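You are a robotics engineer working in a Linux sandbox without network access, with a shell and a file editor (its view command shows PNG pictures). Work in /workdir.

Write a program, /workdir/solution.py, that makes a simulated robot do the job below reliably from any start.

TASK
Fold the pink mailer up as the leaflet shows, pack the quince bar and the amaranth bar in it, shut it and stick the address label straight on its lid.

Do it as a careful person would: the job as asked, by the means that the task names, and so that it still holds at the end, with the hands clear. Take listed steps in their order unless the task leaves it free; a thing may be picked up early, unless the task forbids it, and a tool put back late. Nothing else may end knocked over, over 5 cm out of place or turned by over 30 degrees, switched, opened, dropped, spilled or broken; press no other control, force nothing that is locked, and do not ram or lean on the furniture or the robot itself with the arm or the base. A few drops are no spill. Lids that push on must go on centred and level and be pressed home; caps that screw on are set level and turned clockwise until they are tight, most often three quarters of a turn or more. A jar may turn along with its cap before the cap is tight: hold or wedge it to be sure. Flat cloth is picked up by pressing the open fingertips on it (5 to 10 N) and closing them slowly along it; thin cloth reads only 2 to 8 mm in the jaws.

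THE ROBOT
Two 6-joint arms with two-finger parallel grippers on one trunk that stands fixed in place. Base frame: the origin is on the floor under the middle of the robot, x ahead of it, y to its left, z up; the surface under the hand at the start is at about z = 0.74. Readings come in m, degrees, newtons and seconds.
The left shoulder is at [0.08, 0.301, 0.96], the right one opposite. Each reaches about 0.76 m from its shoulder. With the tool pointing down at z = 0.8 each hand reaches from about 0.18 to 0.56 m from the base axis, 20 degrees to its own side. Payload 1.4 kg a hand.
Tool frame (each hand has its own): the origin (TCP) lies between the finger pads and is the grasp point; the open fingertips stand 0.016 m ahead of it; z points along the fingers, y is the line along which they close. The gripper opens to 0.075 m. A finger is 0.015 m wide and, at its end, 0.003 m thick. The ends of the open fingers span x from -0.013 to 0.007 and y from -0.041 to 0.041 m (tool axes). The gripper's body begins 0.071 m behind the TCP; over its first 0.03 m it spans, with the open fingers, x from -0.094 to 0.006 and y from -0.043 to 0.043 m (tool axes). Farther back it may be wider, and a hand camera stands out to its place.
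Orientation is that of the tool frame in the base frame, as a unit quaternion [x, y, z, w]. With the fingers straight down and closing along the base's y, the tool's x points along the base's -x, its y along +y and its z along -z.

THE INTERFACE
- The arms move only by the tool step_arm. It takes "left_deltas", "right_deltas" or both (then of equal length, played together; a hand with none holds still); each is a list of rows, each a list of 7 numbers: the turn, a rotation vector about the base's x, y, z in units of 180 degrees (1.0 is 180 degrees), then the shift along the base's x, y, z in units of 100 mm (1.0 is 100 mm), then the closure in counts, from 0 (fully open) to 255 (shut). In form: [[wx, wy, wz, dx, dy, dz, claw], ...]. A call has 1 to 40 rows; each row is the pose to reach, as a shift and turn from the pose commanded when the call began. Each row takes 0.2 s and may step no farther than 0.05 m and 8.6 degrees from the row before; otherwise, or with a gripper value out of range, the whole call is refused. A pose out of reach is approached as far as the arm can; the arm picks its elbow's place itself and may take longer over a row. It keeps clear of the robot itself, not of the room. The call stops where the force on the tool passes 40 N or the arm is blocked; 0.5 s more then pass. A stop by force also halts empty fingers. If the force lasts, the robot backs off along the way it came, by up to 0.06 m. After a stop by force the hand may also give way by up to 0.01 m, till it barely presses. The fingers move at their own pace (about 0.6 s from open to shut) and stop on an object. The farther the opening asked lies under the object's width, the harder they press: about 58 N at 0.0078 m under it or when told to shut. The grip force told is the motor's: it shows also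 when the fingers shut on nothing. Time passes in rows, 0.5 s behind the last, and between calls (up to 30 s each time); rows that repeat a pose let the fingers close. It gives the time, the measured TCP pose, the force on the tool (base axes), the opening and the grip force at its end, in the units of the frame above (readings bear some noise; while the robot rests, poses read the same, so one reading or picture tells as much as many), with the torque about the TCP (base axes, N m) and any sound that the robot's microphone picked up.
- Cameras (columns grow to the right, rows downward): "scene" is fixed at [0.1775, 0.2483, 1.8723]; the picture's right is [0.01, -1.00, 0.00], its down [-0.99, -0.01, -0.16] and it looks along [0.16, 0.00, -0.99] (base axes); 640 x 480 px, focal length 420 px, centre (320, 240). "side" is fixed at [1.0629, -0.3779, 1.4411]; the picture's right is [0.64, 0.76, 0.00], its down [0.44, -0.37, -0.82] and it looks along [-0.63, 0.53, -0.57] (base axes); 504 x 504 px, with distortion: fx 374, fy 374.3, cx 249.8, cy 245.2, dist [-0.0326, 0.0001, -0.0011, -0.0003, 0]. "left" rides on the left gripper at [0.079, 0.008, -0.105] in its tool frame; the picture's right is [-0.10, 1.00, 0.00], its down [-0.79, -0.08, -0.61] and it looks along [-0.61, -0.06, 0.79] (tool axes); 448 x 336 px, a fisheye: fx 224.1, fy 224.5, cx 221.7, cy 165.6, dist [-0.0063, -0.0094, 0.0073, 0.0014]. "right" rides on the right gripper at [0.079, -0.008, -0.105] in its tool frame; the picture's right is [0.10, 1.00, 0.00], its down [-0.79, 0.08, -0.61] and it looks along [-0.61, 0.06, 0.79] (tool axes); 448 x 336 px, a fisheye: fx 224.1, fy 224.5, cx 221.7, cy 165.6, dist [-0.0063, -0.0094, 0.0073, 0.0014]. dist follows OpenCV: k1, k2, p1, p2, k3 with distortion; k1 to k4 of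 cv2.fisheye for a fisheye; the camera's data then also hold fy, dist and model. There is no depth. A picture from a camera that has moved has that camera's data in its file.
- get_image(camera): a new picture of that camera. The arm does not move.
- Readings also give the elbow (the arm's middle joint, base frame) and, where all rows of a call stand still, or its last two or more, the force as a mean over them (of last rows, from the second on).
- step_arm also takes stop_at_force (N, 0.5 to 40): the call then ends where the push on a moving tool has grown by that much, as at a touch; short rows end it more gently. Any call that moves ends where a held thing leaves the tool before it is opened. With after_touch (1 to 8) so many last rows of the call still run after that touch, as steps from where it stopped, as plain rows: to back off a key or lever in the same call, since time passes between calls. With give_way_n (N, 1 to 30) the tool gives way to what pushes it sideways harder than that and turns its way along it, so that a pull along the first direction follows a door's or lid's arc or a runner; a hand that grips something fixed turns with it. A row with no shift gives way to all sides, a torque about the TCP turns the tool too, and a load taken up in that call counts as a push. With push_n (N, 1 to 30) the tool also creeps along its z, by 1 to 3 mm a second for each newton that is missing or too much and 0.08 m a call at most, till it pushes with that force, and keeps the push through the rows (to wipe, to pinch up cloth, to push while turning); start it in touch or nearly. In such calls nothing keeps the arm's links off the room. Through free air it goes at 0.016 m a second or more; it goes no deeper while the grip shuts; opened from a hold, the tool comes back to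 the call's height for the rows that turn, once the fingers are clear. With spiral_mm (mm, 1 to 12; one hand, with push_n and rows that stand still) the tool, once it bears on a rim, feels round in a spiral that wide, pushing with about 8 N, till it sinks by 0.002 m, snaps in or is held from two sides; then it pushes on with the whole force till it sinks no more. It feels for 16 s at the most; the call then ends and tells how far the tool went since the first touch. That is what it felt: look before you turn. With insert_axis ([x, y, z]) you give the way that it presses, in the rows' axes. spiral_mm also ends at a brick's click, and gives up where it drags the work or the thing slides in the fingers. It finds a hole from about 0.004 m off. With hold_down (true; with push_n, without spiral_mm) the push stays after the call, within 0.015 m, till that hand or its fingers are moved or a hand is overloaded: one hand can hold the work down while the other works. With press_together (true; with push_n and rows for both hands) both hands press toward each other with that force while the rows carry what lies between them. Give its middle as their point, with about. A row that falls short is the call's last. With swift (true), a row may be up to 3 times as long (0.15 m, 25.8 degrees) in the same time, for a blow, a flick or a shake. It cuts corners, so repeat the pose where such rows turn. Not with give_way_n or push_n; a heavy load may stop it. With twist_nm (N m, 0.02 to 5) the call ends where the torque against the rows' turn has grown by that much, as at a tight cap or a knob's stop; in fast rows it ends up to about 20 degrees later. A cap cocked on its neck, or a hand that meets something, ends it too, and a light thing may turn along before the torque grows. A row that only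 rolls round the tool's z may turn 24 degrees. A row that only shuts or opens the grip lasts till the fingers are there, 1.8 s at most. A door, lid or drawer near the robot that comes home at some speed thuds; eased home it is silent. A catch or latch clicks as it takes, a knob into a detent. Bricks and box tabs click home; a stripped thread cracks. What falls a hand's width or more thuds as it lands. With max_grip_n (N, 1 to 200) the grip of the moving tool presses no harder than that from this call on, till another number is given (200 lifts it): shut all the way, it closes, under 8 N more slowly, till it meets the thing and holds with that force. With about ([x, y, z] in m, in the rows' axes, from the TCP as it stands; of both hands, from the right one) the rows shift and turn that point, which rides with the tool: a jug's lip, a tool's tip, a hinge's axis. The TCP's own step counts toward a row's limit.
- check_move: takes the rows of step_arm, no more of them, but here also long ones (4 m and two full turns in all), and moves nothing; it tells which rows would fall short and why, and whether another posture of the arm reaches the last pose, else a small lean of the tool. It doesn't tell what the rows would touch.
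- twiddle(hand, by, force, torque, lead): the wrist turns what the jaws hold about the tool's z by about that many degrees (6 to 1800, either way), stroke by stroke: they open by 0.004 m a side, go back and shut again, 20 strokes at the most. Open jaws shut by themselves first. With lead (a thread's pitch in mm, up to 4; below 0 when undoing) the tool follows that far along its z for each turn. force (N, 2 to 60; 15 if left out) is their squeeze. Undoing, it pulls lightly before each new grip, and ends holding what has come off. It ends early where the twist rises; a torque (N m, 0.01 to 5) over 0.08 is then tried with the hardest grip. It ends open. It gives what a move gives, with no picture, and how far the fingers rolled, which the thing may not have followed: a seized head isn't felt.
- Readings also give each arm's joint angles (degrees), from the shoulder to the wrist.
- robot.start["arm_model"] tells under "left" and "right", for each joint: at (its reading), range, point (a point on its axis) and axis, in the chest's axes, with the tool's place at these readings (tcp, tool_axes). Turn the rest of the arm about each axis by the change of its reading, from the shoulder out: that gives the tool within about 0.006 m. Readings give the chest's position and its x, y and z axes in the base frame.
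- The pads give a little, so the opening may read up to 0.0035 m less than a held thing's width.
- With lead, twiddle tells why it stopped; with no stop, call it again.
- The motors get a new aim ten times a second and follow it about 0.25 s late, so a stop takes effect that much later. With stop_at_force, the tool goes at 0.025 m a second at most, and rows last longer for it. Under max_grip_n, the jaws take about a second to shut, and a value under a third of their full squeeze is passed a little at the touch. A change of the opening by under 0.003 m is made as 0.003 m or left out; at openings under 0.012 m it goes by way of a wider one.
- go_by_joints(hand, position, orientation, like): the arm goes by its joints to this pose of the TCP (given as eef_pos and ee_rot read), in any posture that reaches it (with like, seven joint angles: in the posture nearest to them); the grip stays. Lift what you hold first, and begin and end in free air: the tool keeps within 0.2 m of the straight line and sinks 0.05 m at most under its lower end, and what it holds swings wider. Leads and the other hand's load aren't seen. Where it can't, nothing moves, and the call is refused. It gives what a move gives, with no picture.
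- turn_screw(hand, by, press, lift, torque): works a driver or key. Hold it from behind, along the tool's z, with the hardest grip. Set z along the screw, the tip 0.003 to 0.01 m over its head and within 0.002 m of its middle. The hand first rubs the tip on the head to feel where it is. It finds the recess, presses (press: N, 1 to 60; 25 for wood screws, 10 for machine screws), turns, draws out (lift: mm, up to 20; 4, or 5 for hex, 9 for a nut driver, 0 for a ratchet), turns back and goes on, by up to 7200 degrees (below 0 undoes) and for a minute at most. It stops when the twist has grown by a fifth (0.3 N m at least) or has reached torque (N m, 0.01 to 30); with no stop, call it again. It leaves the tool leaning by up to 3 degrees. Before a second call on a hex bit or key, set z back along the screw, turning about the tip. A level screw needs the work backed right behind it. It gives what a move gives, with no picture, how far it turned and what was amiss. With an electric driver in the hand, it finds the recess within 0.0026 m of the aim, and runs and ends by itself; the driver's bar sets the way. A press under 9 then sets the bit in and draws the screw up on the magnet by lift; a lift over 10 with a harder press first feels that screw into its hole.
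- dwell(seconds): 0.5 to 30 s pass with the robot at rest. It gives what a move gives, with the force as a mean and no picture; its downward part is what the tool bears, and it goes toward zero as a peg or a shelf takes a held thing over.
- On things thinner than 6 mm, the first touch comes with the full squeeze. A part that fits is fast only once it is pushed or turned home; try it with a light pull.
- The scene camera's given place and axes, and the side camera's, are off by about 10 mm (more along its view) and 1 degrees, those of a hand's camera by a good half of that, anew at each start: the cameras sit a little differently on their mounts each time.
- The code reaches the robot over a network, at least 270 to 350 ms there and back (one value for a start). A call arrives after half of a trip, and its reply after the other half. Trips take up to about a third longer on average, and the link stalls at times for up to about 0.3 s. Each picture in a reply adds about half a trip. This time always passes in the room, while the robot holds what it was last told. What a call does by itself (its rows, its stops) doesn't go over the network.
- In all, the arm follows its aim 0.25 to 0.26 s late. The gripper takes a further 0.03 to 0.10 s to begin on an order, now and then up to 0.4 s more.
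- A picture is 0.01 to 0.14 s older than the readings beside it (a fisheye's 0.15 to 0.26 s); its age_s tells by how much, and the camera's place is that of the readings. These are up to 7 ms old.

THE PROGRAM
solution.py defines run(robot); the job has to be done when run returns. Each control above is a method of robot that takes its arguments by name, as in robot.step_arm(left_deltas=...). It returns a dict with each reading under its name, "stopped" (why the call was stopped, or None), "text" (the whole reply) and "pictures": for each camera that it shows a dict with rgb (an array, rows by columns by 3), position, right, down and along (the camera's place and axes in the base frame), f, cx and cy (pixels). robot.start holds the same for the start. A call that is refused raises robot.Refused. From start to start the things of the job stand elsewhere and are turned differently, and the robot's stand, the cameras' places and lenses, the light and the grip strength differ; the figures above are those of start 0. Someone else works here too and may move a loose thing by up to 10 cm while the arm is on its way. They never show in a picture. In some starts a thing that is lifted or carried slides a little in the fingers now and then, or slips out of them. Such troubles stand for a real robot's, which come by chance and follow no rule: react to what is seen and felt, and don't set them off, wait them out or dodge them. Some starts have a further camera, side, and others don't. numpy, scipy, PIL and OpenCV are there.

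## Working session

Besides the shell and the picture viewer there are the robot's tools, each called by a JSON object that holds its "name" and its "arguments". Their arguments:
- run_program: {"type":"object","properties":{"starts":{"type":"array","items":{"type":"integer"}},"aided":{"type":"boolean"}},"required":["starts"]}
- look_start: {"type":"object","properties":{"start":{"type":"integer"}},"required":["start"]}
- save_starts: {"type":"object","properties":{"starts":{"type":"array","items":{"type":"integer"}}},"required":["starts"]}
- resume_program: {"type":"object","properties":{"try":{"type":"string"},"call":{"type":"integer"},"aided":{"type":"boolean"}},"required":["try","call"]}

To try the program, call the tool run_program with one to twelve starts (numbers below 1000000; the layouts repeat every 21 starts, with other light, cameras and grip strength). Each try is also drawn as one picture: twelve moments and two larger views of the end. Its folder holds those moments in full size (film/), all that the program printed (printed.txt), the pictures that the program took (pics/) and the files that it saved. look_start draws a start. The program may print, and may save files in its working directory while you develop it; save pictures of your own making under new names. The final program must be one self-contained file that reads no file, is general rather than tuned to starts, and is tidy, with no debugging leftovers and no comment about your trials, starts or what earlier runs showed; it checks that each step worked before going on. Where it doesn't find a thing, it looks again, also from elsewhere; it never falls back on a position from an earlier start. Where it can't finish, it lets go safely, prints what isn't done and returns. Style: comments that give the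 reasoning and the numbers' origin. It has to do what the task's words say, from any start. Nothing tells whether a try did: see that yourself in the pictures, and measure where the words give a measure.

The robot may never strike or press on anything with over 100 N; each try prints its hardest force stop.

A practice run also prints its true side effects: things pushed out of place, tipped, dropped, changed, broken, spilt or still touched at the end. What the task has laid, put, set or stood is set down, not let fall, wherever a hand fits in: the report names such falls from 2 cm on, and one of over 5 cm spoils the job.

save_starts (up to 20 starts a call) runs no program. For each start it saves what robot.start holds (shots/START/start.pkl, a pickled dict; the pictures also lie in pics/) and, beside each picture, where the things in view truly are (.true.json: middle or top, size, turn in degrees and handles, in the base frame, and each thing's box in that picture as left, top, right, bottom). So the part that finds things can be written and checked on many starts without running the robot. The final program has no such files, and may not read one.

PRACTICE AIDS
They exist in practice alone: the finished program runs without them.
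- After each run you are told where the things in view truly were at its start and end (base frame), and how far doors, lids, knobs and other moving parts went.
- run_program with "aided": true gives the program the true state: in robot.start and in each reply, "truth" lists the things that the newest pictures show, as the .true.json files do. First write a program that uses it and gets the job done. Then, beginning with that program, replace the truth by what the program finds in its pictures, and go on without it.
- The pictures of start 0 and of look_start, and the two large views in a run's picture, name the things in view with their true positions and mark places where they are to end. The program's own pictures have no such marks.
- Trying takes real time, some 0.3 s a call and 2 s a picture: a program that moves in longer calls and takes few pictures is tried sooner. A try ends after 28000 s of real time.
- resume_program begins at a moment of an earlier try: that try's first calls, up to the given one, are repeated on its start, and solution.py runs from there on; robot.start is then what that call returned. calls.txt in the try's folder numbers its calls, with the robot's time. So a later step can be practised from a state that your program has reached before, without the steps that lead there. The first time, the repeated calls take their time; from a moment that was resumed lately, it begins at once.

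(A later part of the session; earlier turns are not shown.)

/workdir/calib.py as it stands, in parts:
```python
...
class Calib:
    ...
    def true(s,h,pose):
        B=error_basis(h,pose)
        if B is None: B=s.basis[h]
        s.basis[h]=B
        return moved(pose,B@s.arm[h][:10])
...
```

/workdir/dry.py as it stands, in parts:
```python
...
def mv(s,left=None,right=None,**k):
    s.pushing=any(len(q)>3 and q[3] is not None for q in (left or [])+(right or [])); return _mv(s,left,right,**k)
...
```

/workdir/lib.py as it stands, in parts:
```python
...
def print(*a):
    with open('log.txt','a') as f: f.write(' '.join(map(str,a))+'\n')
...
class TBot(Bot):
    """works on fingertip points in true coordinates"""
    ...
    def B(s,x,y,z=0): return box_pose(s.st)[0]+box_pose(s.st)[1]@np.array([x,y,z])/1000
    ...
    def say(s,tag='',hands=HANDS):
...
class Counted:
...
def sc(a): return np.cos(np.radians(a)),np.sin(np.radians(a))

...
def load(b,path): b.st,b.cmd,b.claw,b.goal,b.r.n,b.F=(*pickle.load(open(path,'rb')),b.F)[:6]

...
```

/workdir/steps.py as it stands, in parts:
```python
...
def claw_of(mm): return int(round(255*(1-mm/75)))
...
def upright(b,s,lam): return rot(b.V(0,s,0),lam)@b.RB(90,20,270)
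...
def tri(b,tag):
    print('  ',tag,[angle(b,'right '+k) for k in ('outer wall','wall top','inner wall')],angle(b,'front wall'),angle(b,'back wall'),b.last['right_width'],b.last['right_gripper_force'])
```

```bash
cd /workdir; cat model.py shape.py; cat calib.py kin.py cam.py; cat dry.py
```

```text
import numpy as np, cv2
from kin import *
from cam import *
TABLE=0.74; CARD=0.003
def _mirror(pts): return [(-x,y) for x,y in pts]
def _sym(pts): return pts+_mirror(pts)[::-1]
EAR=[(85,54),(128,54.5),(131.8,58),(131.8,101.5),(106,115.5),(85,117)]
WING=[(77,120.5),(88,121.5),(98,125),(115,138),(127,151),(136,162),(136,190),(77,211.5)]
# name: parent, hinge point (mm), hinge axis, outline (mm)
PANELS={'base':(None,(0,51.5),-X,_sym([(88.3,-51.5),(88.3,51.5)])),
 'front':('base',(0,-51.5),-X,_sym([(0,-107.7),(5.5,-109.2),(9.5,-113.2),(11,-118.7),(85,-118.7),(85,-51.5)])[:-1]),
 'back':('base',(0,51.5),X,_sym([(85,51.5),(85,119.4)])),
 'lid':('back',(0,119.4),X,_sym([(77,119.4),(77,218.9)])),
 'tuck':('lid',(0,218.9),X,_sym([(73,218.9),(73,260),(70.3,270),(63,277.3),(53,280)]))}
for _n,_s in (('L',-1),('R',1)):
    _m=lambda pts:[(_s*x,y) for x,y in pts]
    PANELS['outer'+_n]=('base',(_s*88.3,0),-_s*Y,_m([(88.3,-53),(156.4,-53),(156.4,53),(88.3,53)]))
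    PANELS['top'+_n]=('outer'+_n,(_s*156.4,0),-_s*Y,_m([(156.4,-48),(163,-48),(163,48),(156.4,48)]))
    PANELS['inner'+_n]=('top'+_n,(_s*163,0),-_s*Y,_m([(163,-48),(228.2,-46),(228.2,46),(163,48)]))
    PANELS['fear'+_n]=('front',(_s*85,0),-_s*Y,_m([(x,-y) for x,y in EAR]))
    PANELS['bear'+_n]=('back',(_s*85,0),-_s*Y,_m(EAR))
    PANELS['wing'+_n]=('lid',(_s*77,0),-_s*Y,_m(WING))
def _samples(poly,step=6):
    poly=np.array(poly,float)
    if np.sum(poly[:,0]*np.roll(poly[:,1],-1)-poly[:,1]*np.roll(poly[:,0],-1))<0: poly=poly[::-1]
    P,T=[],[]
    for a,b in zip(poly,np.roll(poly,-1,0)):
        L=np.linalg.norm(b-a); n=max(1,int(round(L/step)))
        for k in range(n): P.append(a+(b-a)*(k+.5)/n); T.append((b-a)/L)
    return np.c_[np.array(P)/1000,np.zeros(len(P))],np.c_[T,np.zeros(len(T))]
SAMPLES={k:_samples(v[3]) for k,v in PANELS.items()}
def panel_poses(st):
    out={}
    for k,(par,h,ax,_) in PANELS.items():
        R,t=out[par] if par else (rot(Z,st['yaw']),np.array([st['x'],st['y'],TABLE+CARD/2+st.get('z',0)]))
        a=st.get(k,0); h=np.array([*h,0])/1000
        r=rot(ax,a) if a else np.eye(3)
        out[k]=(R@r,t+R@(h-r@h))
    return out
def draw_mask(pic,pose,st,sc=2):
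    h,w=pic['rgb'].shape[:2]; m=np.zeros((h*sc,w*sc),np.uint8)
    for k,(R,t) in panel_poses(st).items():
        for dz in (-CARD/2,CARD/2):
            poly=np.array(PANELS[k][3],float)/1000
            d=np.concatenate([np.linspace(a,b,max(1,int(np.linalg.norm(b-a)/.012)),endpoint=False) for a,b in zip(poly,np.roll(poly,-1,0))])
            uv=project(pic,np.c_[d,np.full(len(d),dz)]@R.T+t,pose)
            cv2.fillPoly(m,[np.round((np.clip(uv,-2000,2000)*sc+(sc-1)/2)*8).astype(np.int32)],1,shift=3)
    return m
def classify(pic):
    if 'pink' not in pic:
        f=cv2.GaussianBlur(pic['rgb'].astype(np.float32),(0,0),0.7); s=f.sum(2)+30
        r,g,b=f[...,0],f[...,1],f[...,2]
        pic['f32']=f
        pic['pink']=((r-g)/s>0.045)&((b-g)/s>-0.025)&(s>190)
        pic['open']=(((g-r)/s>0.03)&((g-b)/s>0.015))|(((r-g)/s>0.1)&((b-g)/s<-0.03))
    return pic
def silhouette(pic,pose,st):
    """model points on the outline as seen: panel names, local points, image normals"""
    m=draw_mask(pic,pose,st); h,w=pic['rgb'].shape[:2]; names,loc,nor,uvs=[],[],[],[]
    for k,(R,t) in panel_poses(st).items():
        P,T=SAMPLES[k]
        pr=lambda Q:project(pic,Q@R.T+t,pose)
        u=pr(P); tn=pr(P+T*1e-3)-u; tn/=np.linalg.norm(tn,axis=1,keepdims=True)+1e-9
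        n=np.c_[tn[:,1],-tn[:,0]]
        n*=np.sign(((pr(P+np.cross(T,Z)*1e-3)-u)*n).sum(1))[:,None]
        P=P+np.sign(((pr(P+Z*1e-3)-u)*n).sum(1))[:,None]*Z*CARD/2
        u=pr(P); ok=(u[:,0]>3)&(u[:,0]<w-4)&(u[:,1]>3)&(u[:,1]<h-4)
        for d in (1.5,4):
            o=np.round((u+n*d)*2+.5).astype(int)
            ok&=m[np.clip(o[:,1],0,2*h-1),np.clip(o[:,0],0,2*w-1)]==0
        names+=[k]*ok.sum(); loc.append(P[ok]); nor.append(n[ok]); uvs.append(u[ok])
    return np.array(names),np.concatenate(loc),np.concatenate(nor),np.concatenate(uvs)
def find_edges(pic,u,n,reach):
    """signed distance along n to nearest pink->open change; nan where none"""
    classify(pic)
    if len(u)==0: return np.zeros(0)
    ts=np.arange(-reach-5,reach+5.01,0.5); q=(u[:,None]+ts[None,:,None]*n[:,None]).astype(np.float32)
    get=lambda im,i=cv2.INTER_NEAREST:cv2.remap(im,q[...,0],q[...,1],i)
    pk=get(pic['pink'].astype(np.uint8))>0; op=get(pic['open'].astype(np.uint8))>0; col=get(pic['f32'],cv2.INTER_LINEAR)
    i=np.arange(10,len(ts)-10)
    c=pk[:,i]&~pk[:,i+1]&pk[:,i-4]&(op[:,i+4]|op[:,i+6])&~pk[:,i+5]
    cost=np.where(c,np.abs(ts[i]),1e9); j=i[cost.argmin(1)]; found=cost.min(1)<1e8
    w=col[np.arange(len(u))[:,None],j[:,None]+np.arange(-6,7)]
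    a,b=w[:,0],w[:,-1]; d=a-b
    al=np.clip(((w-b[:,None])*d[:,None]).sum(2)/((d*d).sum(1)[:,None]+1e-6),0,1)
    return np.where(found,ts[j]-3+0.5*(al.sum(1)-0.5),np.nan)
def world_points(st,names,loc):
    P=np.empty_like(loc)
    for k,(R,t) in panel_poses(st).items():
        i=names==k
        if i.any(): P[i]=loc[i]@R.T+t
    return P
def overlay(pic,pose,st,sc=2):
    im=cv2.resize(pic['rgb'][...,::-1],None,fx=sc,fy=sc,interpolation=cv2.INTER_CUBIC)
    for k,(R,t) in panel_poses(st).items():
        for u in project(pic,SAMPLES[k][0]@R.T+t,pose):
            cv2.circle(im,tuple(np.round(np.clip(u,-999,2000)*sc+(sc-1)/2).astype(int).tolist()),1,(255,255,0),-1)
    return im
def fingertips(pics,guess):
    """pixel of each open finger's end, from pictures of one hand camera"""
    g=np.max([p['rgb'].max(2) for p in pics],0).astype(np.float32); out=[]
    for u0,v0 in guess:
        x0,y0=int(u0)-22,int(v0)-22; s=4
        w=cv2.resize(g[y0:y0+60,x0:x0+45],None,fx=s,fy=s,interpolation=cv2.INTER_LINEAR)
        lo,hi=np.percentile(w,4),np.median(w[:30*s])
        n,lab,stt,_=cv2.connectedComponentsWithStats((w<(lo+hi)/2).astype(np.uint8))
        k=1+np.argmax(stt[1:,4]); top=stt[k,1]; xs=np.nonzero(lab[top+2*s]==k)[0]
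        out.append([x0+(xs.mean()+.5)/s-.5,y0+top/s-.5])
    return np.array(out)
import numpy as np
from kin import *
def _grid(xr,yr,zr,step):
    ax=[np.linspace(a,b,max(2,int(np.ceil((b-a)/step))+1)) for a,b in (xr,yr,zr)]
    g=np.stack(np.meshgrid(*ax,indexing='ij'),-1); inner=np.zeros(g.shape[:3],bool); inner[1:-1,1:-1,1:-1]=True
    return g[~inner]
def _tube(a,b,r,step):
    a,b=np.array(a,float),np.array(b,float); L=np.linalg.norm(b-a); F=frame(b-a,[.3,.5,.81])
    t=np.linspace(0,2*np.pi,int(2*np.pi*r/step)+1)[:-1]; ring=np.c_[np.cos(t),np.sin(t),0*t]*r@F.T
    return np.concatenate([ring+a+(b-a)*k for k in np.linspace(0,1,int(L/step)+2)])
def _finger(step):
    P=[]
    for d in np.linspace(0,87,int(87/step)+1):
        for x in np.linspace(-5-0.8*d,7,int((12+.8*d)/step)+2): P+=[(x,0,16-d),(x,3+.25*d,16-d)]
    return np.array(P)/1000
STEP=6
FINGER=_finger(STEP)
BODY=np.concatenate([_grid((-94,6),(-43,43),(-101,-71),STEP*1.5),_tube((-44,0,-101),(-44,0,-200),35,STEP*1.5),_grid((62,104),(-26,26),(-135,-95),STEP*1.5),_grid((0,62),(-12,12),(-135,-105),STEP*1.5)])/1000
def hand_points(p,R,opening):
    f=FINGER+[0,opening/2,0]
    return np.concatenate([f,f*[1,-1,1],BODY])@R.T+p
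def arm_points(hand,p,R):
    q=ik(hand,p,R); A,P,_,_=chain(hand,q)
    return np.concatenate([_tube(P[3],P[4],.038,.012),_tube(P[3]-A[3]*.04,P[3]+A[3]*.04,.036,.012),_tube(P[2],P[3],.04,.015)])
from scipy.spatial import cKDTree
from model import PANELS,panel_poses,TABLE,CARD
import cv2
def _field(poly):
    poly=np.array(poly,float); o=poly.min(0)-100; size=(poly.max(0)-o+100).astype(int)
    m=np.ones(size[::-1],np.uint8); cv2.fillPoly(m,[np.round(poly-o).astype(np.int32)],0)
    return o,cv2.distanceTransform(m,cv2.DIST_L2,5)
FIELDS={k:_field(v[3]) for k,v in PANELS.items()}
def panel_gaps(P,st):
    """mm from the nearest of the points to each panel"""
    out={}
    for k,(R,t) in panel_poses(st).items():
        q=(P-t)@R*1000; o,D=FIELDS[k]; i=np.clip(np.round(q[:,:2]-o).astype(int),0,np.array(D.shape[::-1])-1)
        out[k]=np.hypot(D[i[:,1],i[:,0]],q[:,2]).min()-1.5
    return out
def gap(A,B): return cKDTree(A).query(B)[0].min()*1000
import numpy as np
from model import *
TIPS=np.array([[0.007,-0.039,0.016],[0.007,0.039,0.016]])
def moved(pose,v): return pose[0]+v[:3]/1000, Rot.from_rotvec(np.radians(v[3:6])).as_matrix()@pose[1]
def apart(a,b): return np.r_[(a[0]-b[0])*1000,np.degrees(Rot.from_matrix(a[1]@b[1].T).as_rotvec())]
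def compose(a,b): return a[0]+a[1]@b[0],a[1]@b[1]
def inverse(a): return -a[1].T@a[0],a[1].T
def box_pose(st): return np.array([st['x'],st['y'],TABLE]),rot(Z,st['yaw'])
def weight_torques(A,P,R):
    m=[(1.47,(P[1]+P[2])/2,1),(0.98,(P[2]+P[3])/2,2),(0.47,(P[3]+P[4])/2,3),(0.4,P[4]+0.02*R[:,2],4),(0.7,P[4]+0.085*R[:,2],5)]
    return np.array([sum(A[j]@np.cross(c-P[j],-9.81*w*Z) for w,c,k in m if k>=j) for j in range(6)])
def error_basis(hand,pose):
    q=ik(hand,*pose)
    if q is None: return None
    A,P,p,R=chain(hand,q); J=np.vstack([np.cross(A,p-P).T*17.453,A.T])
    return np.hstack([J,(J*weight_torques(A,P,R))[:,1:5]])
ARM0=np.r_[np.zeros(6),0,0.3,0.2,0.2,np.zeros(6)]
ARMSD=np.r_[1,1.5,2,2,2,2.5,0.05,0.08,0.3,0.3,5,5,5,.6,.6,.6]
def gauss_newton(f,x,scale,rounds=4,eps=1e-3):
    """robust least squares; residuals beyond scale count less and less"""
    x=np.array(x,float)
    for _ in range(rounds):
        r=f(x); J=np.column_stack([(f(x+eps*e)-r)/eps for e in np.eye(len(x))]); dx=np.zeros(len(x))
        for k in range(4):
            w=1/np.sqrt(1+((r+J@dx)/scale)**2); H=J.T@(J*w[:,None]); dx=-np.linalg.solve(H,J.T@(w*r))
        x=x+dx
    return x,r+J@dx,H
def fit_camera(pic,pose0,st,reaches=(25,25,18,12,8,5,3,3)):
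    v=np.zeros(6); sd=np.array([15,15,15,4,4,4.])
    for reach in reaches:
        nm,loc,n,u=silhouette(pic,moved(pose0,v),st); d=find_edges(pic,u,n,reach); ok=~np.isnan(d)
        if ok.sum()<20: return None
        P=world_points(st,nm,loc)[ok]; tg=u[ok]+n[ok]*d[ok,None]
        f=lambda v:np.r_[((project(pic,P,moved(pose0,v))-tg)*n[ok]).sum(1),v/sd*reach/6]
        v,r,H=gauss_newton(f,v,reach/6,2)
    return moved(pose0,v),np.linalg.inv(H),np.median(abs(r[:-6])),ok.sum()
class Calib:
    def __init__(s):
        s.arm={h:ARM0.copy() for h in SIDE}; s.scene=np.zeros(6); s.views=[]; s.tips={}; s.basis={}
    def true(s,h,pose):
        B=error_basis(h,pose)
        if B is None: B=s.basis[h]
        s.basis[h]=B
        return moved(pose,B@s.arm[h][:10])
    def read(s,h,pose):
        r=pose
        for _ in range(2): r=moved(r,apart(pose,s.true(h,r)))
        return r
    def camera(s,cam,pic,tool=None):
        if cam=='scene': return moved(cam_pose(pic),s.scene)
        return compose(s.true(cam,tool),moved(compose(inverse(tool),cam_pose(pic)),s.arm[cam][10:]))
    def add(s,cam,pic,tool,st,**kw):
        r=fit_camera(pic,s.camera(cam,pic,tool),st,**kw)
        if r is None: return None
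        pose,C,res,n=r
        C=C*0.8**2+np.diag([.5,.5,.5,.1,.1,.1])**2*(cam!='scene')
        s.views.append(dict(cam=cam,pic=pic,rel=compose(inverse(box_pose(st)),pose),W=np.linalg.cholesky(np.linalg.inv(C)).T,tool=tool,
            B=None if tool is None else error_basis(cam,tool),mount=cam_pose(pic) if tool is None else compose(inverse(tool),cam_pose(pic))))
        return res,n
    def solve(s,st):
        for h in SIDE:
            v=[w for w in s.views if w['cam']==h]
            if len(v)>=3: s.tips[h]=(v[0],fingertips([w['pic'] for w in v],project(v[0]['pic'],TIPS,v[0]['mount'])))
        def f(x):
            arm={'left':x[9:25],'right':x[25:41]}; B=box_pose(dict(x=x[0]/1000,y=x[1]/1000,yaw=x[2])); r=[]
            for w in s.views:
                if w['cam']=='scene': c=moved(w['mount'],x[3:9])
                else: a=arm[w['cam']]; c=compose(moved(w['tool'],w['B']@a[:10]),moved(w['mount'],a[10:]))
                r.append(w['W']@apart(c,compose(B,w['rel'])))
            for h,(w,u) in s.tips.items(): r.append((project(w['pic'],TIPS,moved(w['mount'],arm[h][10:]))-u).ravel()/1.0)
            return np.concatenate(r+[x[3:9]/[12,12,18,1,1,1],(x[9:25]-ARM0)/ARMSD,(x[25:]-ARM0)/ARMSD])
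        x=np.r_[st['x']*1000,st['y']*1000,st['yaw'],s.scene,s.arm['left'],s.arm['right']]
        x,o,_=gauss_newton(f,x,2.5,3)
        s.scene=x[3:9]; s.arm={'left':x[9:25],'right':x[25:41]}; st.update(x=x[0]/1000,y=x[1]/1000,yaw=x[2])
        return o
import numpy as np
from scipy.spatial.transform import Rotation as Rot
SIDE={'left':1.0,'right':-1.0}
def unit(v):
    v=np.asarray(v,float); return v/np.linalg.norm(v)
def rot(axis,deg):
    return Rot.from_rotvec(unit(axis)*np.radians(deg)).as_matrix()
X,Y,Z=np.eye(3)
def frame(z,x):
    z=unit(z); x=np.asarray(x,float); x=unit(x-z*(x@z))
    return np.column_stack([x,np.cross(z,x),z])
def ik(hand,p,R):
    """returns (yaw, shoulder, elbow, pitch, wristyaw, roll) deg in own convention, margin"""
    base=np.array([0.06,0.3*SIDE[hand],0.96])
    W=p-0.1663*R[:,2]-0.044*R[:,0]-base
    a=np.arctan2(W[1],W[0]); e=np.array([np.cos(a),np.sin(a),0]); n=np.cross(Z,e)
    z=R[:,2]
    q5=np.arcsin(np.clip(z@n,-1,1))
    ph=np.arctan2(-z[2],z@e)     # pitch below horizontal
    if ph<-np.pi/2: ph+=2*np.pi
    d=np.cos(ph)*e-np.sin(ph)*Z
    P=W-0.074*d-0.02*e
    r,h=P@e,P[2]
    L1,L2=0.264,np.hypot(0.245,0.06)
    D=np.hypot(r,h)
    c=(L1**2+L2**2-D*D)/(2*L1*L2)
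    if abs(c)>1: return None
    inner=np.arccos(c)
    b=np.arccos((L1**2+D*D-L2**2)/(2*L1*D))
    q2=np.pi/2-(np.arctan2(h,r)+b)
    f=q2-np.pi/2+(np.pi-inner)+np.arctan2(0.06,0.245)  # forearm axis pitch
    q3=f-q2+np.pi/2
    q4=ph-f
    x0=np.cross(n,d)
    y0=np.cross(z,x0)
    q6=np.arctan2(R[:,0]@y0,R[:,0]@x0)
    return np.degrees([a,q2,q3,q4,q5,q6])
def chain(hand,q):
    """joint axes, points on them, and the tool's pose for angles q (deg, as ik gives)"""
    p=np.array([0.06,0.3*SIDE[hand],0.96]); R=np.eye(3); A=[];P=[]
    for off,ax,a in (((0,0,0),Z,q[0]),((.02,0,0),Y,q[1]),((0,0,.264),Y,q[2]-90),((.245,0,.06),Y,q[3]),((.074,0,0),Z,q[4]),((0,0,0),X,q[5])):
        p=p+R@off; A.append(R@ax); P.append(p); R=R@rot(ax,a)
    return np.array(A),np.array(P),p+R@[.1663,0,-.044],R@np.column_stack([-Z,Y,X])
LIM=np.array([[-140,140],[-88,118],[2,175],[-88,88],[-88,88],[-118,118]])
def margin(hand,p,R):
    q=ik(hand,np.asarray(p,float),R)
    if q is None: return -99
    return min((q-LIM[:,0]).min(),(LIM[:,1]-q).min())
if __name__=='__main__':
    import pickle
    for i in (0,5):
        d=pickle.load(open(f'shots/{i}/start.pkl','rb'))
        for h in SIDE:
            print(d[h+'_joint angles'],ik(h,np.array(d[h+'_eef_pos']),Rot.from_quat(d[h+'_ee_rot']).as_matrix()).round(1))
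    # reach map left hand, tool down, tilt outward t
    for t in (0,20,40):
      print('tilt',t)
      for x in np.arange(0.7,0.14,-0.05):
        row=[]
        for y in np.arange(0.5,-0.31,-0.05):
            e=unit([x-0.06,y-0.3,0]); z=-Z*np.cos(np.radians(t))+e*np.sin(np.radians(t))
            row.append('%4d'%margin('left',[x,y,0.76],frame(z,-e)))
        print('%.2f'%x,''.join(row))
      print('    ',''.join('%4d'%round(y*100) for y in np.arange(0.5,-0.31,-0.05)))
import numpy as np, cv2
def cam_pose(p):
    R=np.column_stack([p['right'],p['down'],p['along']]); u,_,vt=np.linalg.svd(R)
    return np.array(p['position'],float),u@vt
def project(p,P,pose=None):
    t,R=pose or cam_pose(p); q=(np.asarray(P)-t)@R
    fx=p['f'];fy=p.get('fy',fx)
    if p.get('model')=='fisheye':
        r=np.hypot(q[...,0],q[...,1])+1e-12; th=np.arctan2(r,q[...,2]); k=p['dist'];t2=np.minimum(th,1.4)**2
        s=th*(1+t2*(k[0]+t2*(k[1]+t2*(k[2]+t2*k[3]))))/r
        return np.stack([fx*q[...,0]*s+p['cx'],fy*q[...,1]*s+p['cy']],-1)
    x=q[...,0]/q[...,2];y=q[...,1]/q[...,2]
    if 'dist' in p:
        k1,k2,p1,p2,k3=p['dist'];r2=x*x+y*y;s=1+r2*(k1+r2*(k2+r2*k3))
        x,y=x*s+2*p1*x*y+p2*(r2+2*x*x),y*s+p1*(r2+2*y*y)+2*p2*x*y
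    return np.stack([fx*x+p['cx'],fy*y+p['cy']],-1)
def rectify(p,o,ex,ey,xr,yr,res,pose=None):
    xs=np.arange(xr[0],xr[1],res);ys=np.arange(yr[1],yr[0],-res)
    P=o+xs[None,:,None]*ex+ys[:,None,None]*ey
    uv=project(p,P,pose).astype(np.float32)
    return cv2.remap(p['rgb'],uv[...,0],uv[...,1],cv2.INTER_CUBIC)
"""offline run of solution.py with an ideal robot: reports joint margins and hand gaps"""
import sys,os,builtins; sys.path.insert(0,'/workdir'); os.chdir('/workdir/tmp')
import lib; from steps import *
class Fake:
    class Refused(Exception): pass
    def __init__(s):
        s.pose={h:(PARK[h][0]-PARK[h][1]@TIP,PARK[h][1]) for h in HANDS}; s.claw={h:0 for h in HANDS}; s.start=s.reply(); s.t=0
    def reply(s):
        d=dict(stopped=None,text='',time=0)
        for h in HANDS: d.update({h+'_eef_pos':s.pose[h][0],h+'_ee_rot':Rot.from_matrix(s.pose[h][1]).as_quat(),h+'_width':.075*(1-s.claw[h]/255),h+'_gripper_force':0,h+'_wrist_force':O,h+'_torque':O})
        return d
    def dwell(s,seconds): s.t+=seconds; return s.reply()
    def step_arm(s,**kw):
        p0=dict(s.b.cmd); rows={h:kw[h+'_deltas'] for h in HANDS if h+'_deltas' in kw}; n=len(list(rows.values())[0]); worst=999; s.t+=n*.2+.9
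        s.pose=dict(p0); s.claw=dict(s.b.claw); low={}
        for k in range(n):
            for h,r in rows.items():
                r=np.array(r[k]); s.pose[h]=(p0[h][0]+r[3:6]/10,Rot.from_rotvec(r[:3]*np.pi).as_matrix()@p0[h][1]); s.claw[h]=r[6]
            if k%2==0 or k==n-1:
                T={h:s.b.C.true(h,s.pose[h]) for h in HANDS}
                if any(ik(h,*T[h]) is None for h in HANDS): continue
                C=[np.concatenate([hand_points(*T[h],.075*(1-s.claw[h]/255))[::3],arm_points(h,*T[h])[::3]]) for h in HANDS]
                g=gap(*C)
                for h,c in zip(HANDS,C):
                    if h in rows and ((c[:,0]<.172)&(c[:,2]<.925)).any(): low[h+' slab']=(round(c[c[:,2]<.925,0].min(),3),k,n)
                for h,c in zip(HANDS,C):
                    if h in rows and not np.any(s.b.F[h]) and not getattr(s.b,'pushing',False):
                        G=panel_gaps(c,s.b.st); m=min(G,key=G.get)
                        if G[m]<low.get(h,(4,))[0] and c[:,2].min()>TABLE+.012: low[h]=(round(G[m]),m,k,n)
                if g<worst: worst,at=g,k
        if worst<32: lib.print(f'  hands {worst:.0f} mm at row {at}/{n}')
        if low: lib.print('  near',low)
        return s.reply()
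fake=Fake()
_init=lib.TBot.__init__
def init(s,*a,**k): _init(s,*a,**k); fake.b=s
lib.TBot.__init__=init; _mv=lib.TBot.mv
def mv(s,left=None,right=None,**k):
    s.pushing=any(len(q)>3 and q[3] is not None for q in (left or [])+(right or [])); return _mv(s,left,right,**k)
lib.TBot.mv=mv
lib.TBot.pic=lambda s,*a,**k:None; lib.TBot.say=lambda s,tag='',*a:lib.print('-',tag)
import steps; steps.relook=lambda *a,**k:None; steps.save=lambda *a:None; steps.felt=lambda *a:136; steps.DRY=True
open('log.txt','w').close()
import solution; solution.run(fake)
builtins.print(open('log.txt').read().replace('\n- ',' | '),'time',round(fake.t))
```

View /workdir/start0/pics/000_side.png

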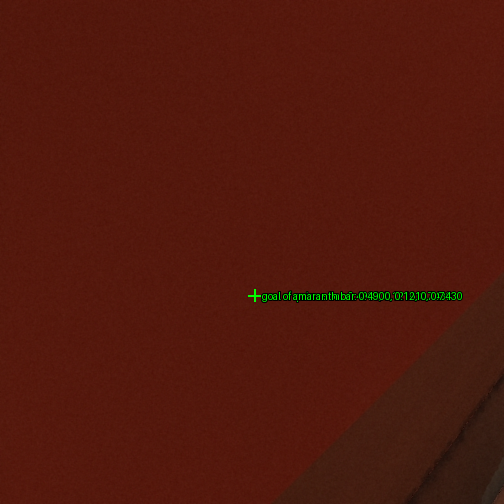

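View /workdir/start0/pics/000_scene.png

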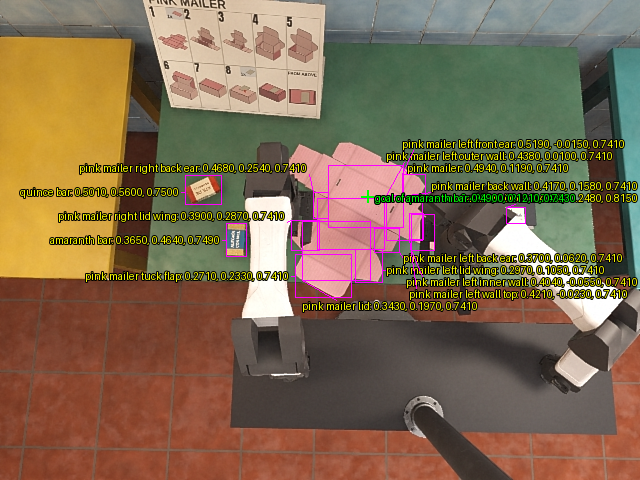

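```bash
cd /workdir; ls runs/033_start2 runs/033_start2/film | head -50; ls tmp | head -80; cat mont.py
```

```text
runs/033_start2:
106.state
107.state
108.state
109.state
110.state
calls.txt
data.pkl
film
film.png
log.txt
printed.txt
solution.py

runs/033_start2/film:
00_285s.png
01_285s.png
02_300s.png
03_300s.png
04_300s.png
05_317s.png
06_317s.png
07_336s.png
08_336s.png
09_336s.png
10_339s.png
11_339s.png
cal1.pkl
cal1.py
cal2.py
cal3.py
chk.py
data.pkl
kfit.py
lay.py
leaf.png
log.txt
m.png
o1.py
o2.py
sc0.png
sc1.png
sc2.png
sc3.png
shp.py
side.png
tab.py
tips.py
import sys,cv2,numpy as np
# usage: mont.py out cols scale files...
out,cols,sc=sys.argv[1],int(sys.argv[2]),float(sys.argv[3])
ims=[]
for f in sys.argv[4:]:
    crop=None
    if '@' in f: f,crop=f.split('@'); crop=list(map(int,crop.split(',')))
    im=cv2.imread(f)
    if crop: im=im[crop[1]:crop[3],crop[0]:crop[2]]
    H=int(336*sc); im=cv2.resize(im,(int(im.shape[1]*H/im.shape[0]),H),interpolation=cv2.INTER_CUBIC)
    cv2.putText(im,f.split('/')[-1][:-4],(3,14),0,0.5,(0,255,255),1); ims.append(im)
rows=[np.hstack(ims[k:k+cols]) for k in range(0,len(ims),cols)]
W=max(r.shape[1] for r in rows)
cv2.imwrite(out,np.vstack([np.pad(r,((0,0),(0,W-r.shape[1]),(0,0))) for r in rows]))
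```

View /workdir/tmp/leaf.png

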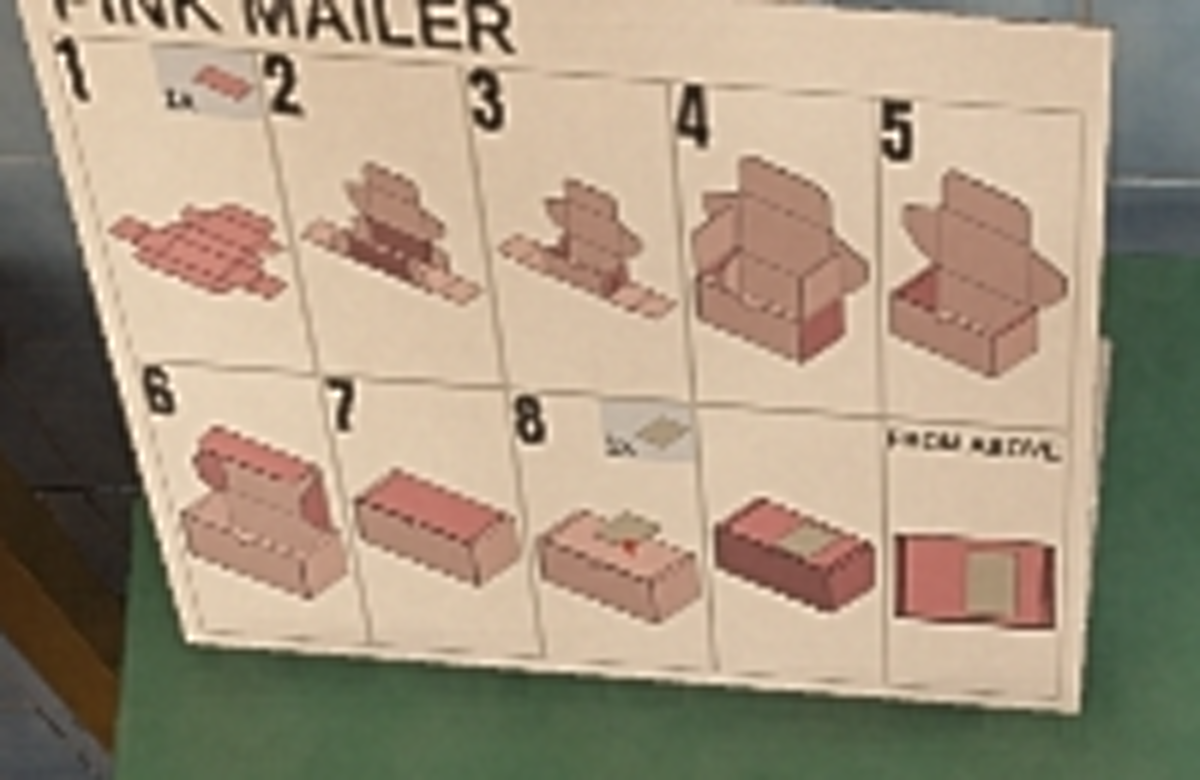

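```bash
cd /workdir; for r in 031 032 033; do echo $r; cat runs/${r}_start2/log.txt; done; python -c "
import json
d=json.load(open([f for f in __import__('glob').glob('shots/2/pics/*scene*true.json')][0]))
for t in (d if isinstance(d,list) else d.get('things',d)): print(t)
" | cut -c1-330
```

```text
031
#92 held l -36,-7,1 e0,-5,-2 Lfear=83 front=68 Lbear=74 back=61 Rfear=78 Rbear=72 
#95 edge l -33,-6,2 r 195,-26,4 
#96 arc l -33,-6,2 r 134,-21,111 e-10,4,-2 Rinner=13 Rwall top=28 Router=34 
#97 off l -36,-6,1 r 181,-27,116 Rinner=0 Rwall top=10 Router=9 
#100 edge l -33,-5,3 r 193,-26,4 e-5,-1,1 Router=-0 
#101 arc l -32,-5,3 r 128,-18,111 e-16,7,-3 Rinner=10 Rwall top=25 Router=41 
#102 off l -35,-6,2 r 181,-26,116 Rinner=1 Rwall top=11 Router=13 
#103 under l -35,-6,2 r 203,-19,24 Router=16 
#104 up l -35,-6,2 r 98,-18,119 Rinner=6 Rwall top=19 Rfear=84 Router=77 Rbear=82 
#105 roll l -35,-6,2 r 72,-22,64 Rwall top=62 Rfear=89 Rinner=14 Router=89 Rbear=89 
#106 roll l -35,-6,2 r 79,-22,43 e8,-4,-2 Rwall top=76 Rinner=57 
#107 roll l -35,-6,2 r 86,-21,38 e9,-3,-1 Rwall top=80 Rinner=86 
   rolled [88.9, 79.7, 85.9] 67.8 61.2 0.0245 0.8
   18 [89.0, 76.5, 92.3] 67.7 61.2 0.0158 1.9
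   shut 6 [90.0, 68.8, 111.2] 67.5 61.2 0.0088 19.7
#109  l -35,-6,2 r 86,-20,42 Rwall top=69 Rinner=111 
   down [90.0, 69.6, 110.5] 67.5 61.2 0.0088 20.0
#110  l -35,-6,2 r 87,-20,39 e2,-2,9 
   down [90.0, 72.4, 107.8] 67.5 61.2 0.0094 22.7
#111  l -35,-6,2 r 87,-18,28 e2,0,12 Rinner=108 Rwall top=72 
   open [89.6, 69.7, 109.1] 67.4 61.2 0.0202 0.1
   18 [89.0, 63.2, 102.6] 67.4 61.2 0.0173 1.0
   shut 12 [89.8, 68.5, 111.5] 67.4 61.2 0.0085 51.6
#114  l -35,-6,2 r 86,-18,43 Rwall top=68 Rinner=112 
   down [89.9, 70.9, 109.2] 67.4 61.2 0.0092 13.5
#115  l -35,-6,2 r 87,-18,37 e2,0,7 
   down [90.0, 73.1, 107.1] 67.2 61.3 0.0092 13.4
#116  l -35,-6,2 r 87,-16,24 e2,2,8 Rinner=107 Rwall top=73 
   open [89.5, 68.1, 106.3] 67.2 61.3 0.0202 0.1
   18 [89.1, 62.4, 103.5] 67.2 61.3 0.0175 1.9
   shut 25 [90.0, 69.7, 110.4] 67.1 61.3 0.0088 21.6
#119  l -35,-6,2 r 85,-18,42 Rwall top=70 Rinner=110 
   down [90.1, 72.2, 107.9] 67.1 61.3 0.009 22.6
#120  l -35,-6,2 r 87,-19,37 e2,-1,7 
   down [90.0, 74.8, 105.4] 67.1 61.3 0.0092 24.6
#121  l -35,-6,2 r 90,-20,25 e5,-2,9 Rinner=105 Rwall top=75 
   open [89.3, 67.5, 104.2] 67.0 61.3 0.0202 0.5
   18 [89.0, 62.6, 103.1] 67.0 61.3 0.0175 1.4
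   shut 200 [90.0, 67.5, 112.5] 67.0 61.3 0.0083 58.6
#124  l -35,-6,2 r 86,-18,43 Rwall top=68 Rinner=112 
   down [90.2, 67.3, 112.7] 67.0 61.3 0.0083 59.1
#125  l -35,-6,2 r 91,-22,33 e6,-4,3 
  stopped: stopped in row 3 (right hand): the force on the tool passed its limit at 45 N (the reading
   down [90.3, 67.4, 112.6] 67.0 61.3 0.0083 58.7
#126  l -33,-3,4 r 87,-18,40 F1,-1,17 
   open [89.3, 66.8, 104.6] 67.0 61.3 0.0202 0.4
032
   18 [89.0, 77.7, 92.2] 67.7 61.2 0.0158 1.5
#112 press l -96,-2,65 e-3,-5,-3 r 83,-19,39 Rfear=89 Rinner=90 Rwall top=76 Router=89 Lfear=83 Lbear=69 Rbear=89 front=68 box off 1,5 yaw -0 tilt 0
   press [88.9, 76.3, 90.4] 67.7 None 0.0178 1.7
#113 w55 l -95,0,64 r 83,-19,39 
    [88.9, 76.1, 90.7] 67.7 None 0.0176 1.5
#114 w40 l -95,3,63 r 84,-19,39 
    [89.0, 75.8, 91.2] 67.7 None 0.0176 1.9
#115 w28 l -95,6,62 r 84,-19,39 
    [89.0, 74.8, 92.2] 67.7 None 0.0178 1.5
#116 w20 l -97,9,61 e-5,7,2 r 84,-19,39 box off 2,1 yaw 3 tilt 0
    [89.0, 74.3, 92.8] 67.7 None 0.0178 1.4
   shut [89.8, 69.4, 109.4] 67.7 None 0.0097 18.9
#118  l -97,9,61 e-5,7,2 r 87,-20,38 Rinner=109 Rwall top=69 box off 2,1 yaw 3 tilt 0
   down [89.8, 69.1, 111.0] 67.7 None 0.0086 37.0
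#119  l -97,9,60 e-5,7,1 r 90,-22,31 e5,-4,9 Lbear=66 box off 2,1 yaw 3 tilt 0
   open [89.1, 62.1, 98.7] 67.7 None 0.0398 0.6
#120  l -99,7,59 e-7,5,0 r 85,-19,23 Rinner=99 Rwall top=62 Lbear=63 box off 2,1 yaw 3 tilt 0
033
#106 top l -33,-5,2 e5,-3,-1 r 87,-20,46 e6,-5,-10 Rfear=87 Rwall top=60 Router=85 Rinner=73 Lfear=83 front=68 Rbear=87 Lbear=74 back=61 box off 4,4 yaw -1 tilt 0
   top [85.3, 59.9, 72.8] 67.8 61.3 0.0373 33.6
  stopped: stopped in row 9 (right hand): the held thing left the tool; the commanded pose is now the
#107 over l -24,-3,64 r 87,-21,52 e5,-6,-4 Rwall top=65 box off 0,4 yaw -0 tilt 9
   over [86.5, 64.7, 72.6] 67.5 61.3 0.0319 2.3
#108 in l 47,10,36 e5,-2,1 r 87,-21,52 e6,-6,-5 Rinner=77 box off 1,4 yaw -0 tilt 8
   -45 [86.9, 63.9, 77.2] 67.5 61.3 0.0317 1.1
#109 in l 73,15,25 e9,3,5 r 87,-21,50 e6,-6,-6 Rinner=91 Rwall top=73 Router=89 box off 6,15 yaw -7 tilt 10
   -75 [88.8, 73.1, 90.8] 67.5 61.4 0.0317 0.6
#110 in l 87,17,23 e8,5,6 r 88,-21,50 e7,-6,-6 Rinner=98 box off 12,25 yaw -13 tilt 10
{'name': 'pink mailer', 'centre': [0.375, -0.019, 0.741], 'size': [0.176, 0.103, 0.003], 'yaw': -68.0, 'tilt': 0, 'foot_top_z': [0.74, 0.743], 'box': [298, 250, 400, 328]}
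{'name': 'quince bar', 'centre': [0.354, 0.323, 0.75], 'size': [0.085, 0.046, 0.02], 'yaw': 17.0, 'tilt': 0, 'foot_top_z': [0.74, 0.76], 'box': [158, 271, 189, 311]}
{'name': 'pink mailer inside', 'top': [0.378, -0.018, 0.743], 'size': [0.132, 0.076], 'yaw': -68.0}
{'name': 'amaranth bar', 'centre': [0.543, 0.259, 0.749], 'size': [0.085, 0.046, 0.018], 'yaw': -116.0, 'tilt': 0, 'foot_top_z': [0.74, 0.758], 'box': [208, 188, 239, 204]}
{'name': 'address label', 'centre': [0.458, -0.297, 0.815], 'size': [0.056, 0.08, 0.0], 'yaw': -123.0, 'tilt': 0, 'foot_top_z': [0.815, 0.816], 'box': [487, 217, 522, 253]}
{'name': 'pink mailer front wall', 'centre': [0.296, -0.051, 0.741], 'moves': 'turns', 'axis': [-0.37, 0.93, 0.0], 'pivot': [0.327, -0.038, 0.741], 'now': 0.0, 'shut_open': [90.0, 0.0], 'box': [316, 298, 412, 361]}
{'name': 'pink mailer right front ear', 'centre': [0.337, -0.15, 0.741], 'handles': [[0.347, -0.165, 0.741]], 'moves': 'turns', 'axis': [-0.93, -0.37, 0.0], 'pivot': [0.326, -0.13, 0.741], 'now': -0.0, 'shut_open': [90.0, 0.0], 'box': [399, 293, 431, 327]}
{'name': 'pink mailer left inner wall', 'centre': [0.301, 0.163, 0.741], 'handles': [[0.291, 0.187, 0.741]], 'moves': 'turns', 'axis': [0.93, 0.37, 0.0], 'pivot': [0.314, 0.132, 0.741], 'now': -0.0, 'shut_open': [90.0, 0.0], 'box': [230, 293, 277, 350]}
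{'name': 'pink mailer left wall top', 'centre': [0.315, 0.129, 0.741], 'moves': 'turns', 'axis': [0.93, 0.37, 0.0], 'pivot': [0.316, 0.126, 0.741], 'now': -0.0, 'shut_open': [90.0, 0.0], 'box': [262, 292, 280, 340]}
{'name': 'pink mailer right outer wall', 'centre': [0.421, -0.133, 0.741], 'moves': 'turns', 'axis': [-0.93, -0.37, 0.0], 'pivot': [0.408, -0.101, 0.741], 'now': -0.0, 'shut_open': [90.0, 0.0], 'box': [393, 276, 424, 298]}
{'name': 'pink mailer left outer wall', 'centre': [0.329, 0.094, 0.741], 'moves': 'turns', 'axis': [0.93, 0.37, 0.0], 'pivot': [0.342, 0.063, 0.741], 'now': -0.0, 'shut_open': [90.0, 0.0], 'box': [264, 279, 315, 341]}
{'name': 'pink mailer right wall top', 'centre': [0.435, -0.167, 0.741], 'moves': 'turns', 'axis': [-0.93, -0.37, 0.0], 'pivot': [0.433, -0.164, 0.741], 'now': -0.0, 'shut_open': [90.0, 0.0]}
{'name': 'pink mailer left back ear', 'centre': [0.412, 0.112, 0.741], 'handles': [[0.402, 0.126, 0.741]], 'moves': 'turns', 'axis': [0.93, 0.37, 0.0], 'pivot': [0.423, 0.092, 0.741], 'now': 0.0, 'shut_open': [90.0, 0.0], 'box': [269, 249, 298, 284]}
{'name': 'pink mailer left front ear', 'centre': [0.256, 0.049, 0.741], 'handles': [[0.254, 0.066, 0.741]], 'moves': 'turns', 'axis': [0.93, 0.37, 0.0], 'pivot': [0.263, 0.027, 0.741], 'now': -0.0, 'shut_open': [90.0, 0.0], 'box': [294, 329, 328, 363]}
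{'name': 'pink mailer right inner wall', 'centre': [0.448, -0.201, 0.741], 'handles': [[0.458, -0.225, 0.741]], 'moves': 'turns', 'axis': [-0.93, -0.37, 0.0], 'pivot': [0.436, -0.17, 0.741], 'now': -0.0, 'shut_open': [90.0, 0.0]}
{'name': 'pink mailer right back ear', 'centre': [0.493, -0.088, 0.741], 'handles': [[0.496, -0.104, 0.741]], 'moves': 'turns', 'axis': [-0.93, -0.37, 0.0], 'pivot': [0.486, -0.066, 0.741], 'now': 0.0, 'shut_open': [90.0, 0.0]}
```

```bash
cd /workdir; cat > solution.py <<'E'
import sys; sys.path.insert(0,'/workdir')
from steps import *
def run(robot):
    b=TBot(Counted(robot),'/workdir/cal_2.pkl'); B=b.B; s=1
    load(b,'/workdir/runs/031_start2/107.state'); b.st['y']-=0.002; y=-16
    def wp(x,z,lam,w,N=4,D=0):
        mid=np.array([x,y,z])+(w/2)*np.array([sc(lam)[0],0,-sc(lam)[1]])
        return (B(*mid),upright(b,s,lam),claw_of(w),b.V(N,0,-D))
    for q in ((68,36,-4,40,4,1),(74,30,-6,40,4,2),(78,25,-6,40,4,3),(80,20,-6,40,5,4),(81,15,-6,40,7,5),(81,10,-6,40,9,6)):
        b.mv(right=[wp(*q)],v=0.02); b.say('in'); tri(b,q)
    b.mv(right=[wp(80,20,-6,40,0,0),wp(60,30,0,40,0,0)],v=0.02); b.say('off'); tri(b,'off')
E
python dry.py
```

```text
- in
   (68, 36, -4, 40, 4, 1) [None, None, None] None None 0.04 0 | in
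   (74, 30, -6, 40, 4, 2) [None, None, None] None None 0.04 0 | in
   (78, 25, -6, 40, 4, 3) [None, None, None] None None 0.04 0 | in
   (80, 20, -6, 40, 5, 4) [None, None, None] None None 0.04 0 | in
   (81, 15, -6, 40, 7, 5) [None, None, None] None None 0.04 0 | in
   (81, 10, -6, 40, 9, 6) [None, None, None] None None 0.04 0 | off
   off [None, None, None] None None 0.04 0
 time 11
```

{"name": "resume_program", "arguments": {"try": "031_start2", "call": 107, "aided": true}}

```text
start 2: the program ran to its end; ended at 342 s after 7 calls; force stops 0; side effects: dulces box is still touched; dulces box right inner is still touched; picture: runs/034_start2/film.png
truly, at the start (base frame, m): pink mailer middle [0.375, -0.019, 0.741], turned -68.0 degrees; quince bar middle [0.354, 0.323, 0.75], turned 17.0 degrees; pink mailer inside top [0.378, -0.018, 0.743], turned -68.0 degrees; amaranth bar middle [0.543, 0.259, 0.749], turned -116.0 degrees; address label middle [0.458, -0.297, 0.815], turned -123.0 degrees; pink mailer front wall middle [0.296, -0.051, 0.741], turned to 0.0 degrees (shut 90.0, open 0.0); pink mailer right front ear middle [0.337, -0.15, 0.741], turned to -0.0 degrees (shut 90.0, open 0.0); pink mailer left inner wall middle [0.301, 0.163, 0.741], turned to -0.0 degrees (shut 90.0, open 0.0); pink mailer left wall top middle [0.315, 0.129, 0.741], turned to -0.0 degrees (shut 90.0, open 0.0); pink mailer right outer wall middle [0.421, -0.133, 0.741], turned to -0.0 degrees (shut 90.0, open 0.0); pink mailer left outer wall middle [0.329, 0.094, 0.741], turned to -0.0 degrees (shut 90.0, open 0.0); pink mailer right wall top middle [0.435, -0.167, 0.741], turned to -0.0 degrees (shut 90.0, open 0.0); pink mailer left back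 ear middle [0.412, 0.112, 0.741], turned to 0.0 degrees (shut 90.0, open 0.0); pink mailer left front ear middle [0.256, 0.049, 0.741], turned to -0.0 degrees (shut 90.0, open 0.0); pink mailer right inner wall middle [0.448, -0.201, 0.741], turned to -0.0 degrees (shut 90.0, open 0.0); pink mailer right back ear middle [0.493, -0.088, 0.741], turned to 0.0 degrees (shut 90.0, open 0.0)
truly, at the end (base frame, m): pink mailer middle [0.392, 0.064, 0.741], turned -90.0 degrees; quince bar middle [0.356, 0.467, 0.75], turned 0.0 degrees; pink mailer inside top [0.396, 0.064, 0.743], turned -90.0 degrees; amaranth bar middle [0.49, 0.466, 0.749], turned -180.0 degrees; address label middle [0.458, -0.297, 0.815], turned -123.0 degrees; pink mailer right front ear middle [0.349, -0.022, 0.78], turned to 88.6 degrees (shut 90.0, open 0.0); pink mailer right inner wall middle [0.392, -0.005, 0.783], turned to 89.5 degrees (shut 90.0, open 0.0); pink mailer right outer wall middle [0.392, -0.026, 0.776], turned to 88.2 degrees (shut 90.0, open 0.0); pink mailer right wall top middle [0.392, -0.024, 0.811], turned to 64.9 degrees (shut 90.0, open 0.0); pink mailer left front ear middle [0.348, 0.151, 0.78], turned to 83.1 degrees (shut 90.0, open 0.0); pink mailer right back ear middle [0.439, -0.022, 0.781], turned to 88.5 degrees (shut 90.0, open 0.0); pink mailer front wall middle [0.327, 0.063, 0.773], turned to 67.7 degrees (shut 90.0, open 0.0); pink mailer left back ear middle [0.439, 0.155, 0.781], turned to 74.3 degrees (shut 90.0, open 0.0); pink mailer back wall middle [0.46, 0.064, 0.771], turned to 61.3 degrees (shut 90.0, open 0.0); pink mailer left outer wall middle [0.391, 0.186, 0.742], turned to 0.3 degrees (shut 90.0, open 0.0); pink mailer left wall top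 middle [0.391, 0.224, 0.742], turned to -0.0 degrees (shut 90.0, open 0.0)
truly, parts that move: pink mailer front wall turns from 90 (shut) to 0 (open) degrees: 0 at the start, 0 to 67.8 on the way, 67.7 at the end; pink mailer right front ear turns from 90 (shut) to 0 (open) degrees: -0 at the start, -0 to 89.3 on the way, 88.6 at the end; pink mailer left inner wall turns from 90 (shut) to 0 (open) degrees: -0 at the start, -0 to -0 on the way, -0 at the end; pink mailer left wall top turns from 90 (shut) to 0 (open) degrees: -0 at the start, -0 to -0 on the way, -0 at the end; pink mailer right outer wall turns from 90 (shut) to 0 (open) degrees: -0 at the start, -0 to 89.7 on the way, 88.2 at the end; pink mailer left outer wall turns from 90 (shut) to 0 (open) degrees: -0 at the start, -0 to 0.3 on the way, 0.3 at the end; pink mailer right wall top turns from 90 (shut) to 0 (open) degrees: -0 at the start, -0 to 79.7 on the way, 64.9 at the end; pink mailer left back ear turns from 90 (shut) to 0 (open) degrees: 0 at the start, 0 to 74.3 on the way, 74.3 at the end
```

```bash
cd /workdir; cat $(ls -d runs/* | tail -1)/log.txt
```

```text
#108 in l -37,-6,2 r 95,-21,37 e7,-5,0 Rfear=89 Router=89 Rwall top=78 Rinner=93 Lfear=83 front=68 Rbear=89 Lbear=74 back=61 
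   (68, 36, -4, 40, 4, 1) [89.0, 77.7, 92.6] 67.7 61.2 0.04 1.6
#109 in l -37,-6,2 r 96,-20,33 
   (74, 30, -6, 40, 4, 2) [89.0, 77.5, 92.9] 67.7 61.2 0.04 1.6
#110 in l -37,-6,2 r 95,-19,27 
   (78, 25, -6, 40, 4, 3) [89.1, 77.2, 93.5] 67.7 61.2 0.0401 2.6
#111 in l -37,-6,2 r 96,-19,22 
   (80, 20, -6, 40, 5, 4) [89.1, 76.9, 93.9] 67.7 61.2 0.0401 2.4
#112 in l -36,-6,2 r 96,-18,17 e-5,-2,0 
   (81, 15, -6, 40, 7, 5) [89.1, 76.3, 95.0] 67.7 61.2 0.0405 4.0
#113 in l -36,-6,2 r 106,-20,9 e5,-4,-3 Rinner=110 Rwall top=70 
   (81, 10, -6, 40, 9, 6) [89.7, 69.9, 110.2] 67.7 61.3 0.0407 5.6
#114 off l -36,-6,2 r 80,-16,31 Rinner=90 Rwall top=65 
   off [88.2, 64.9, 89.5] 67.7 61.3 0.0398 0.6
```

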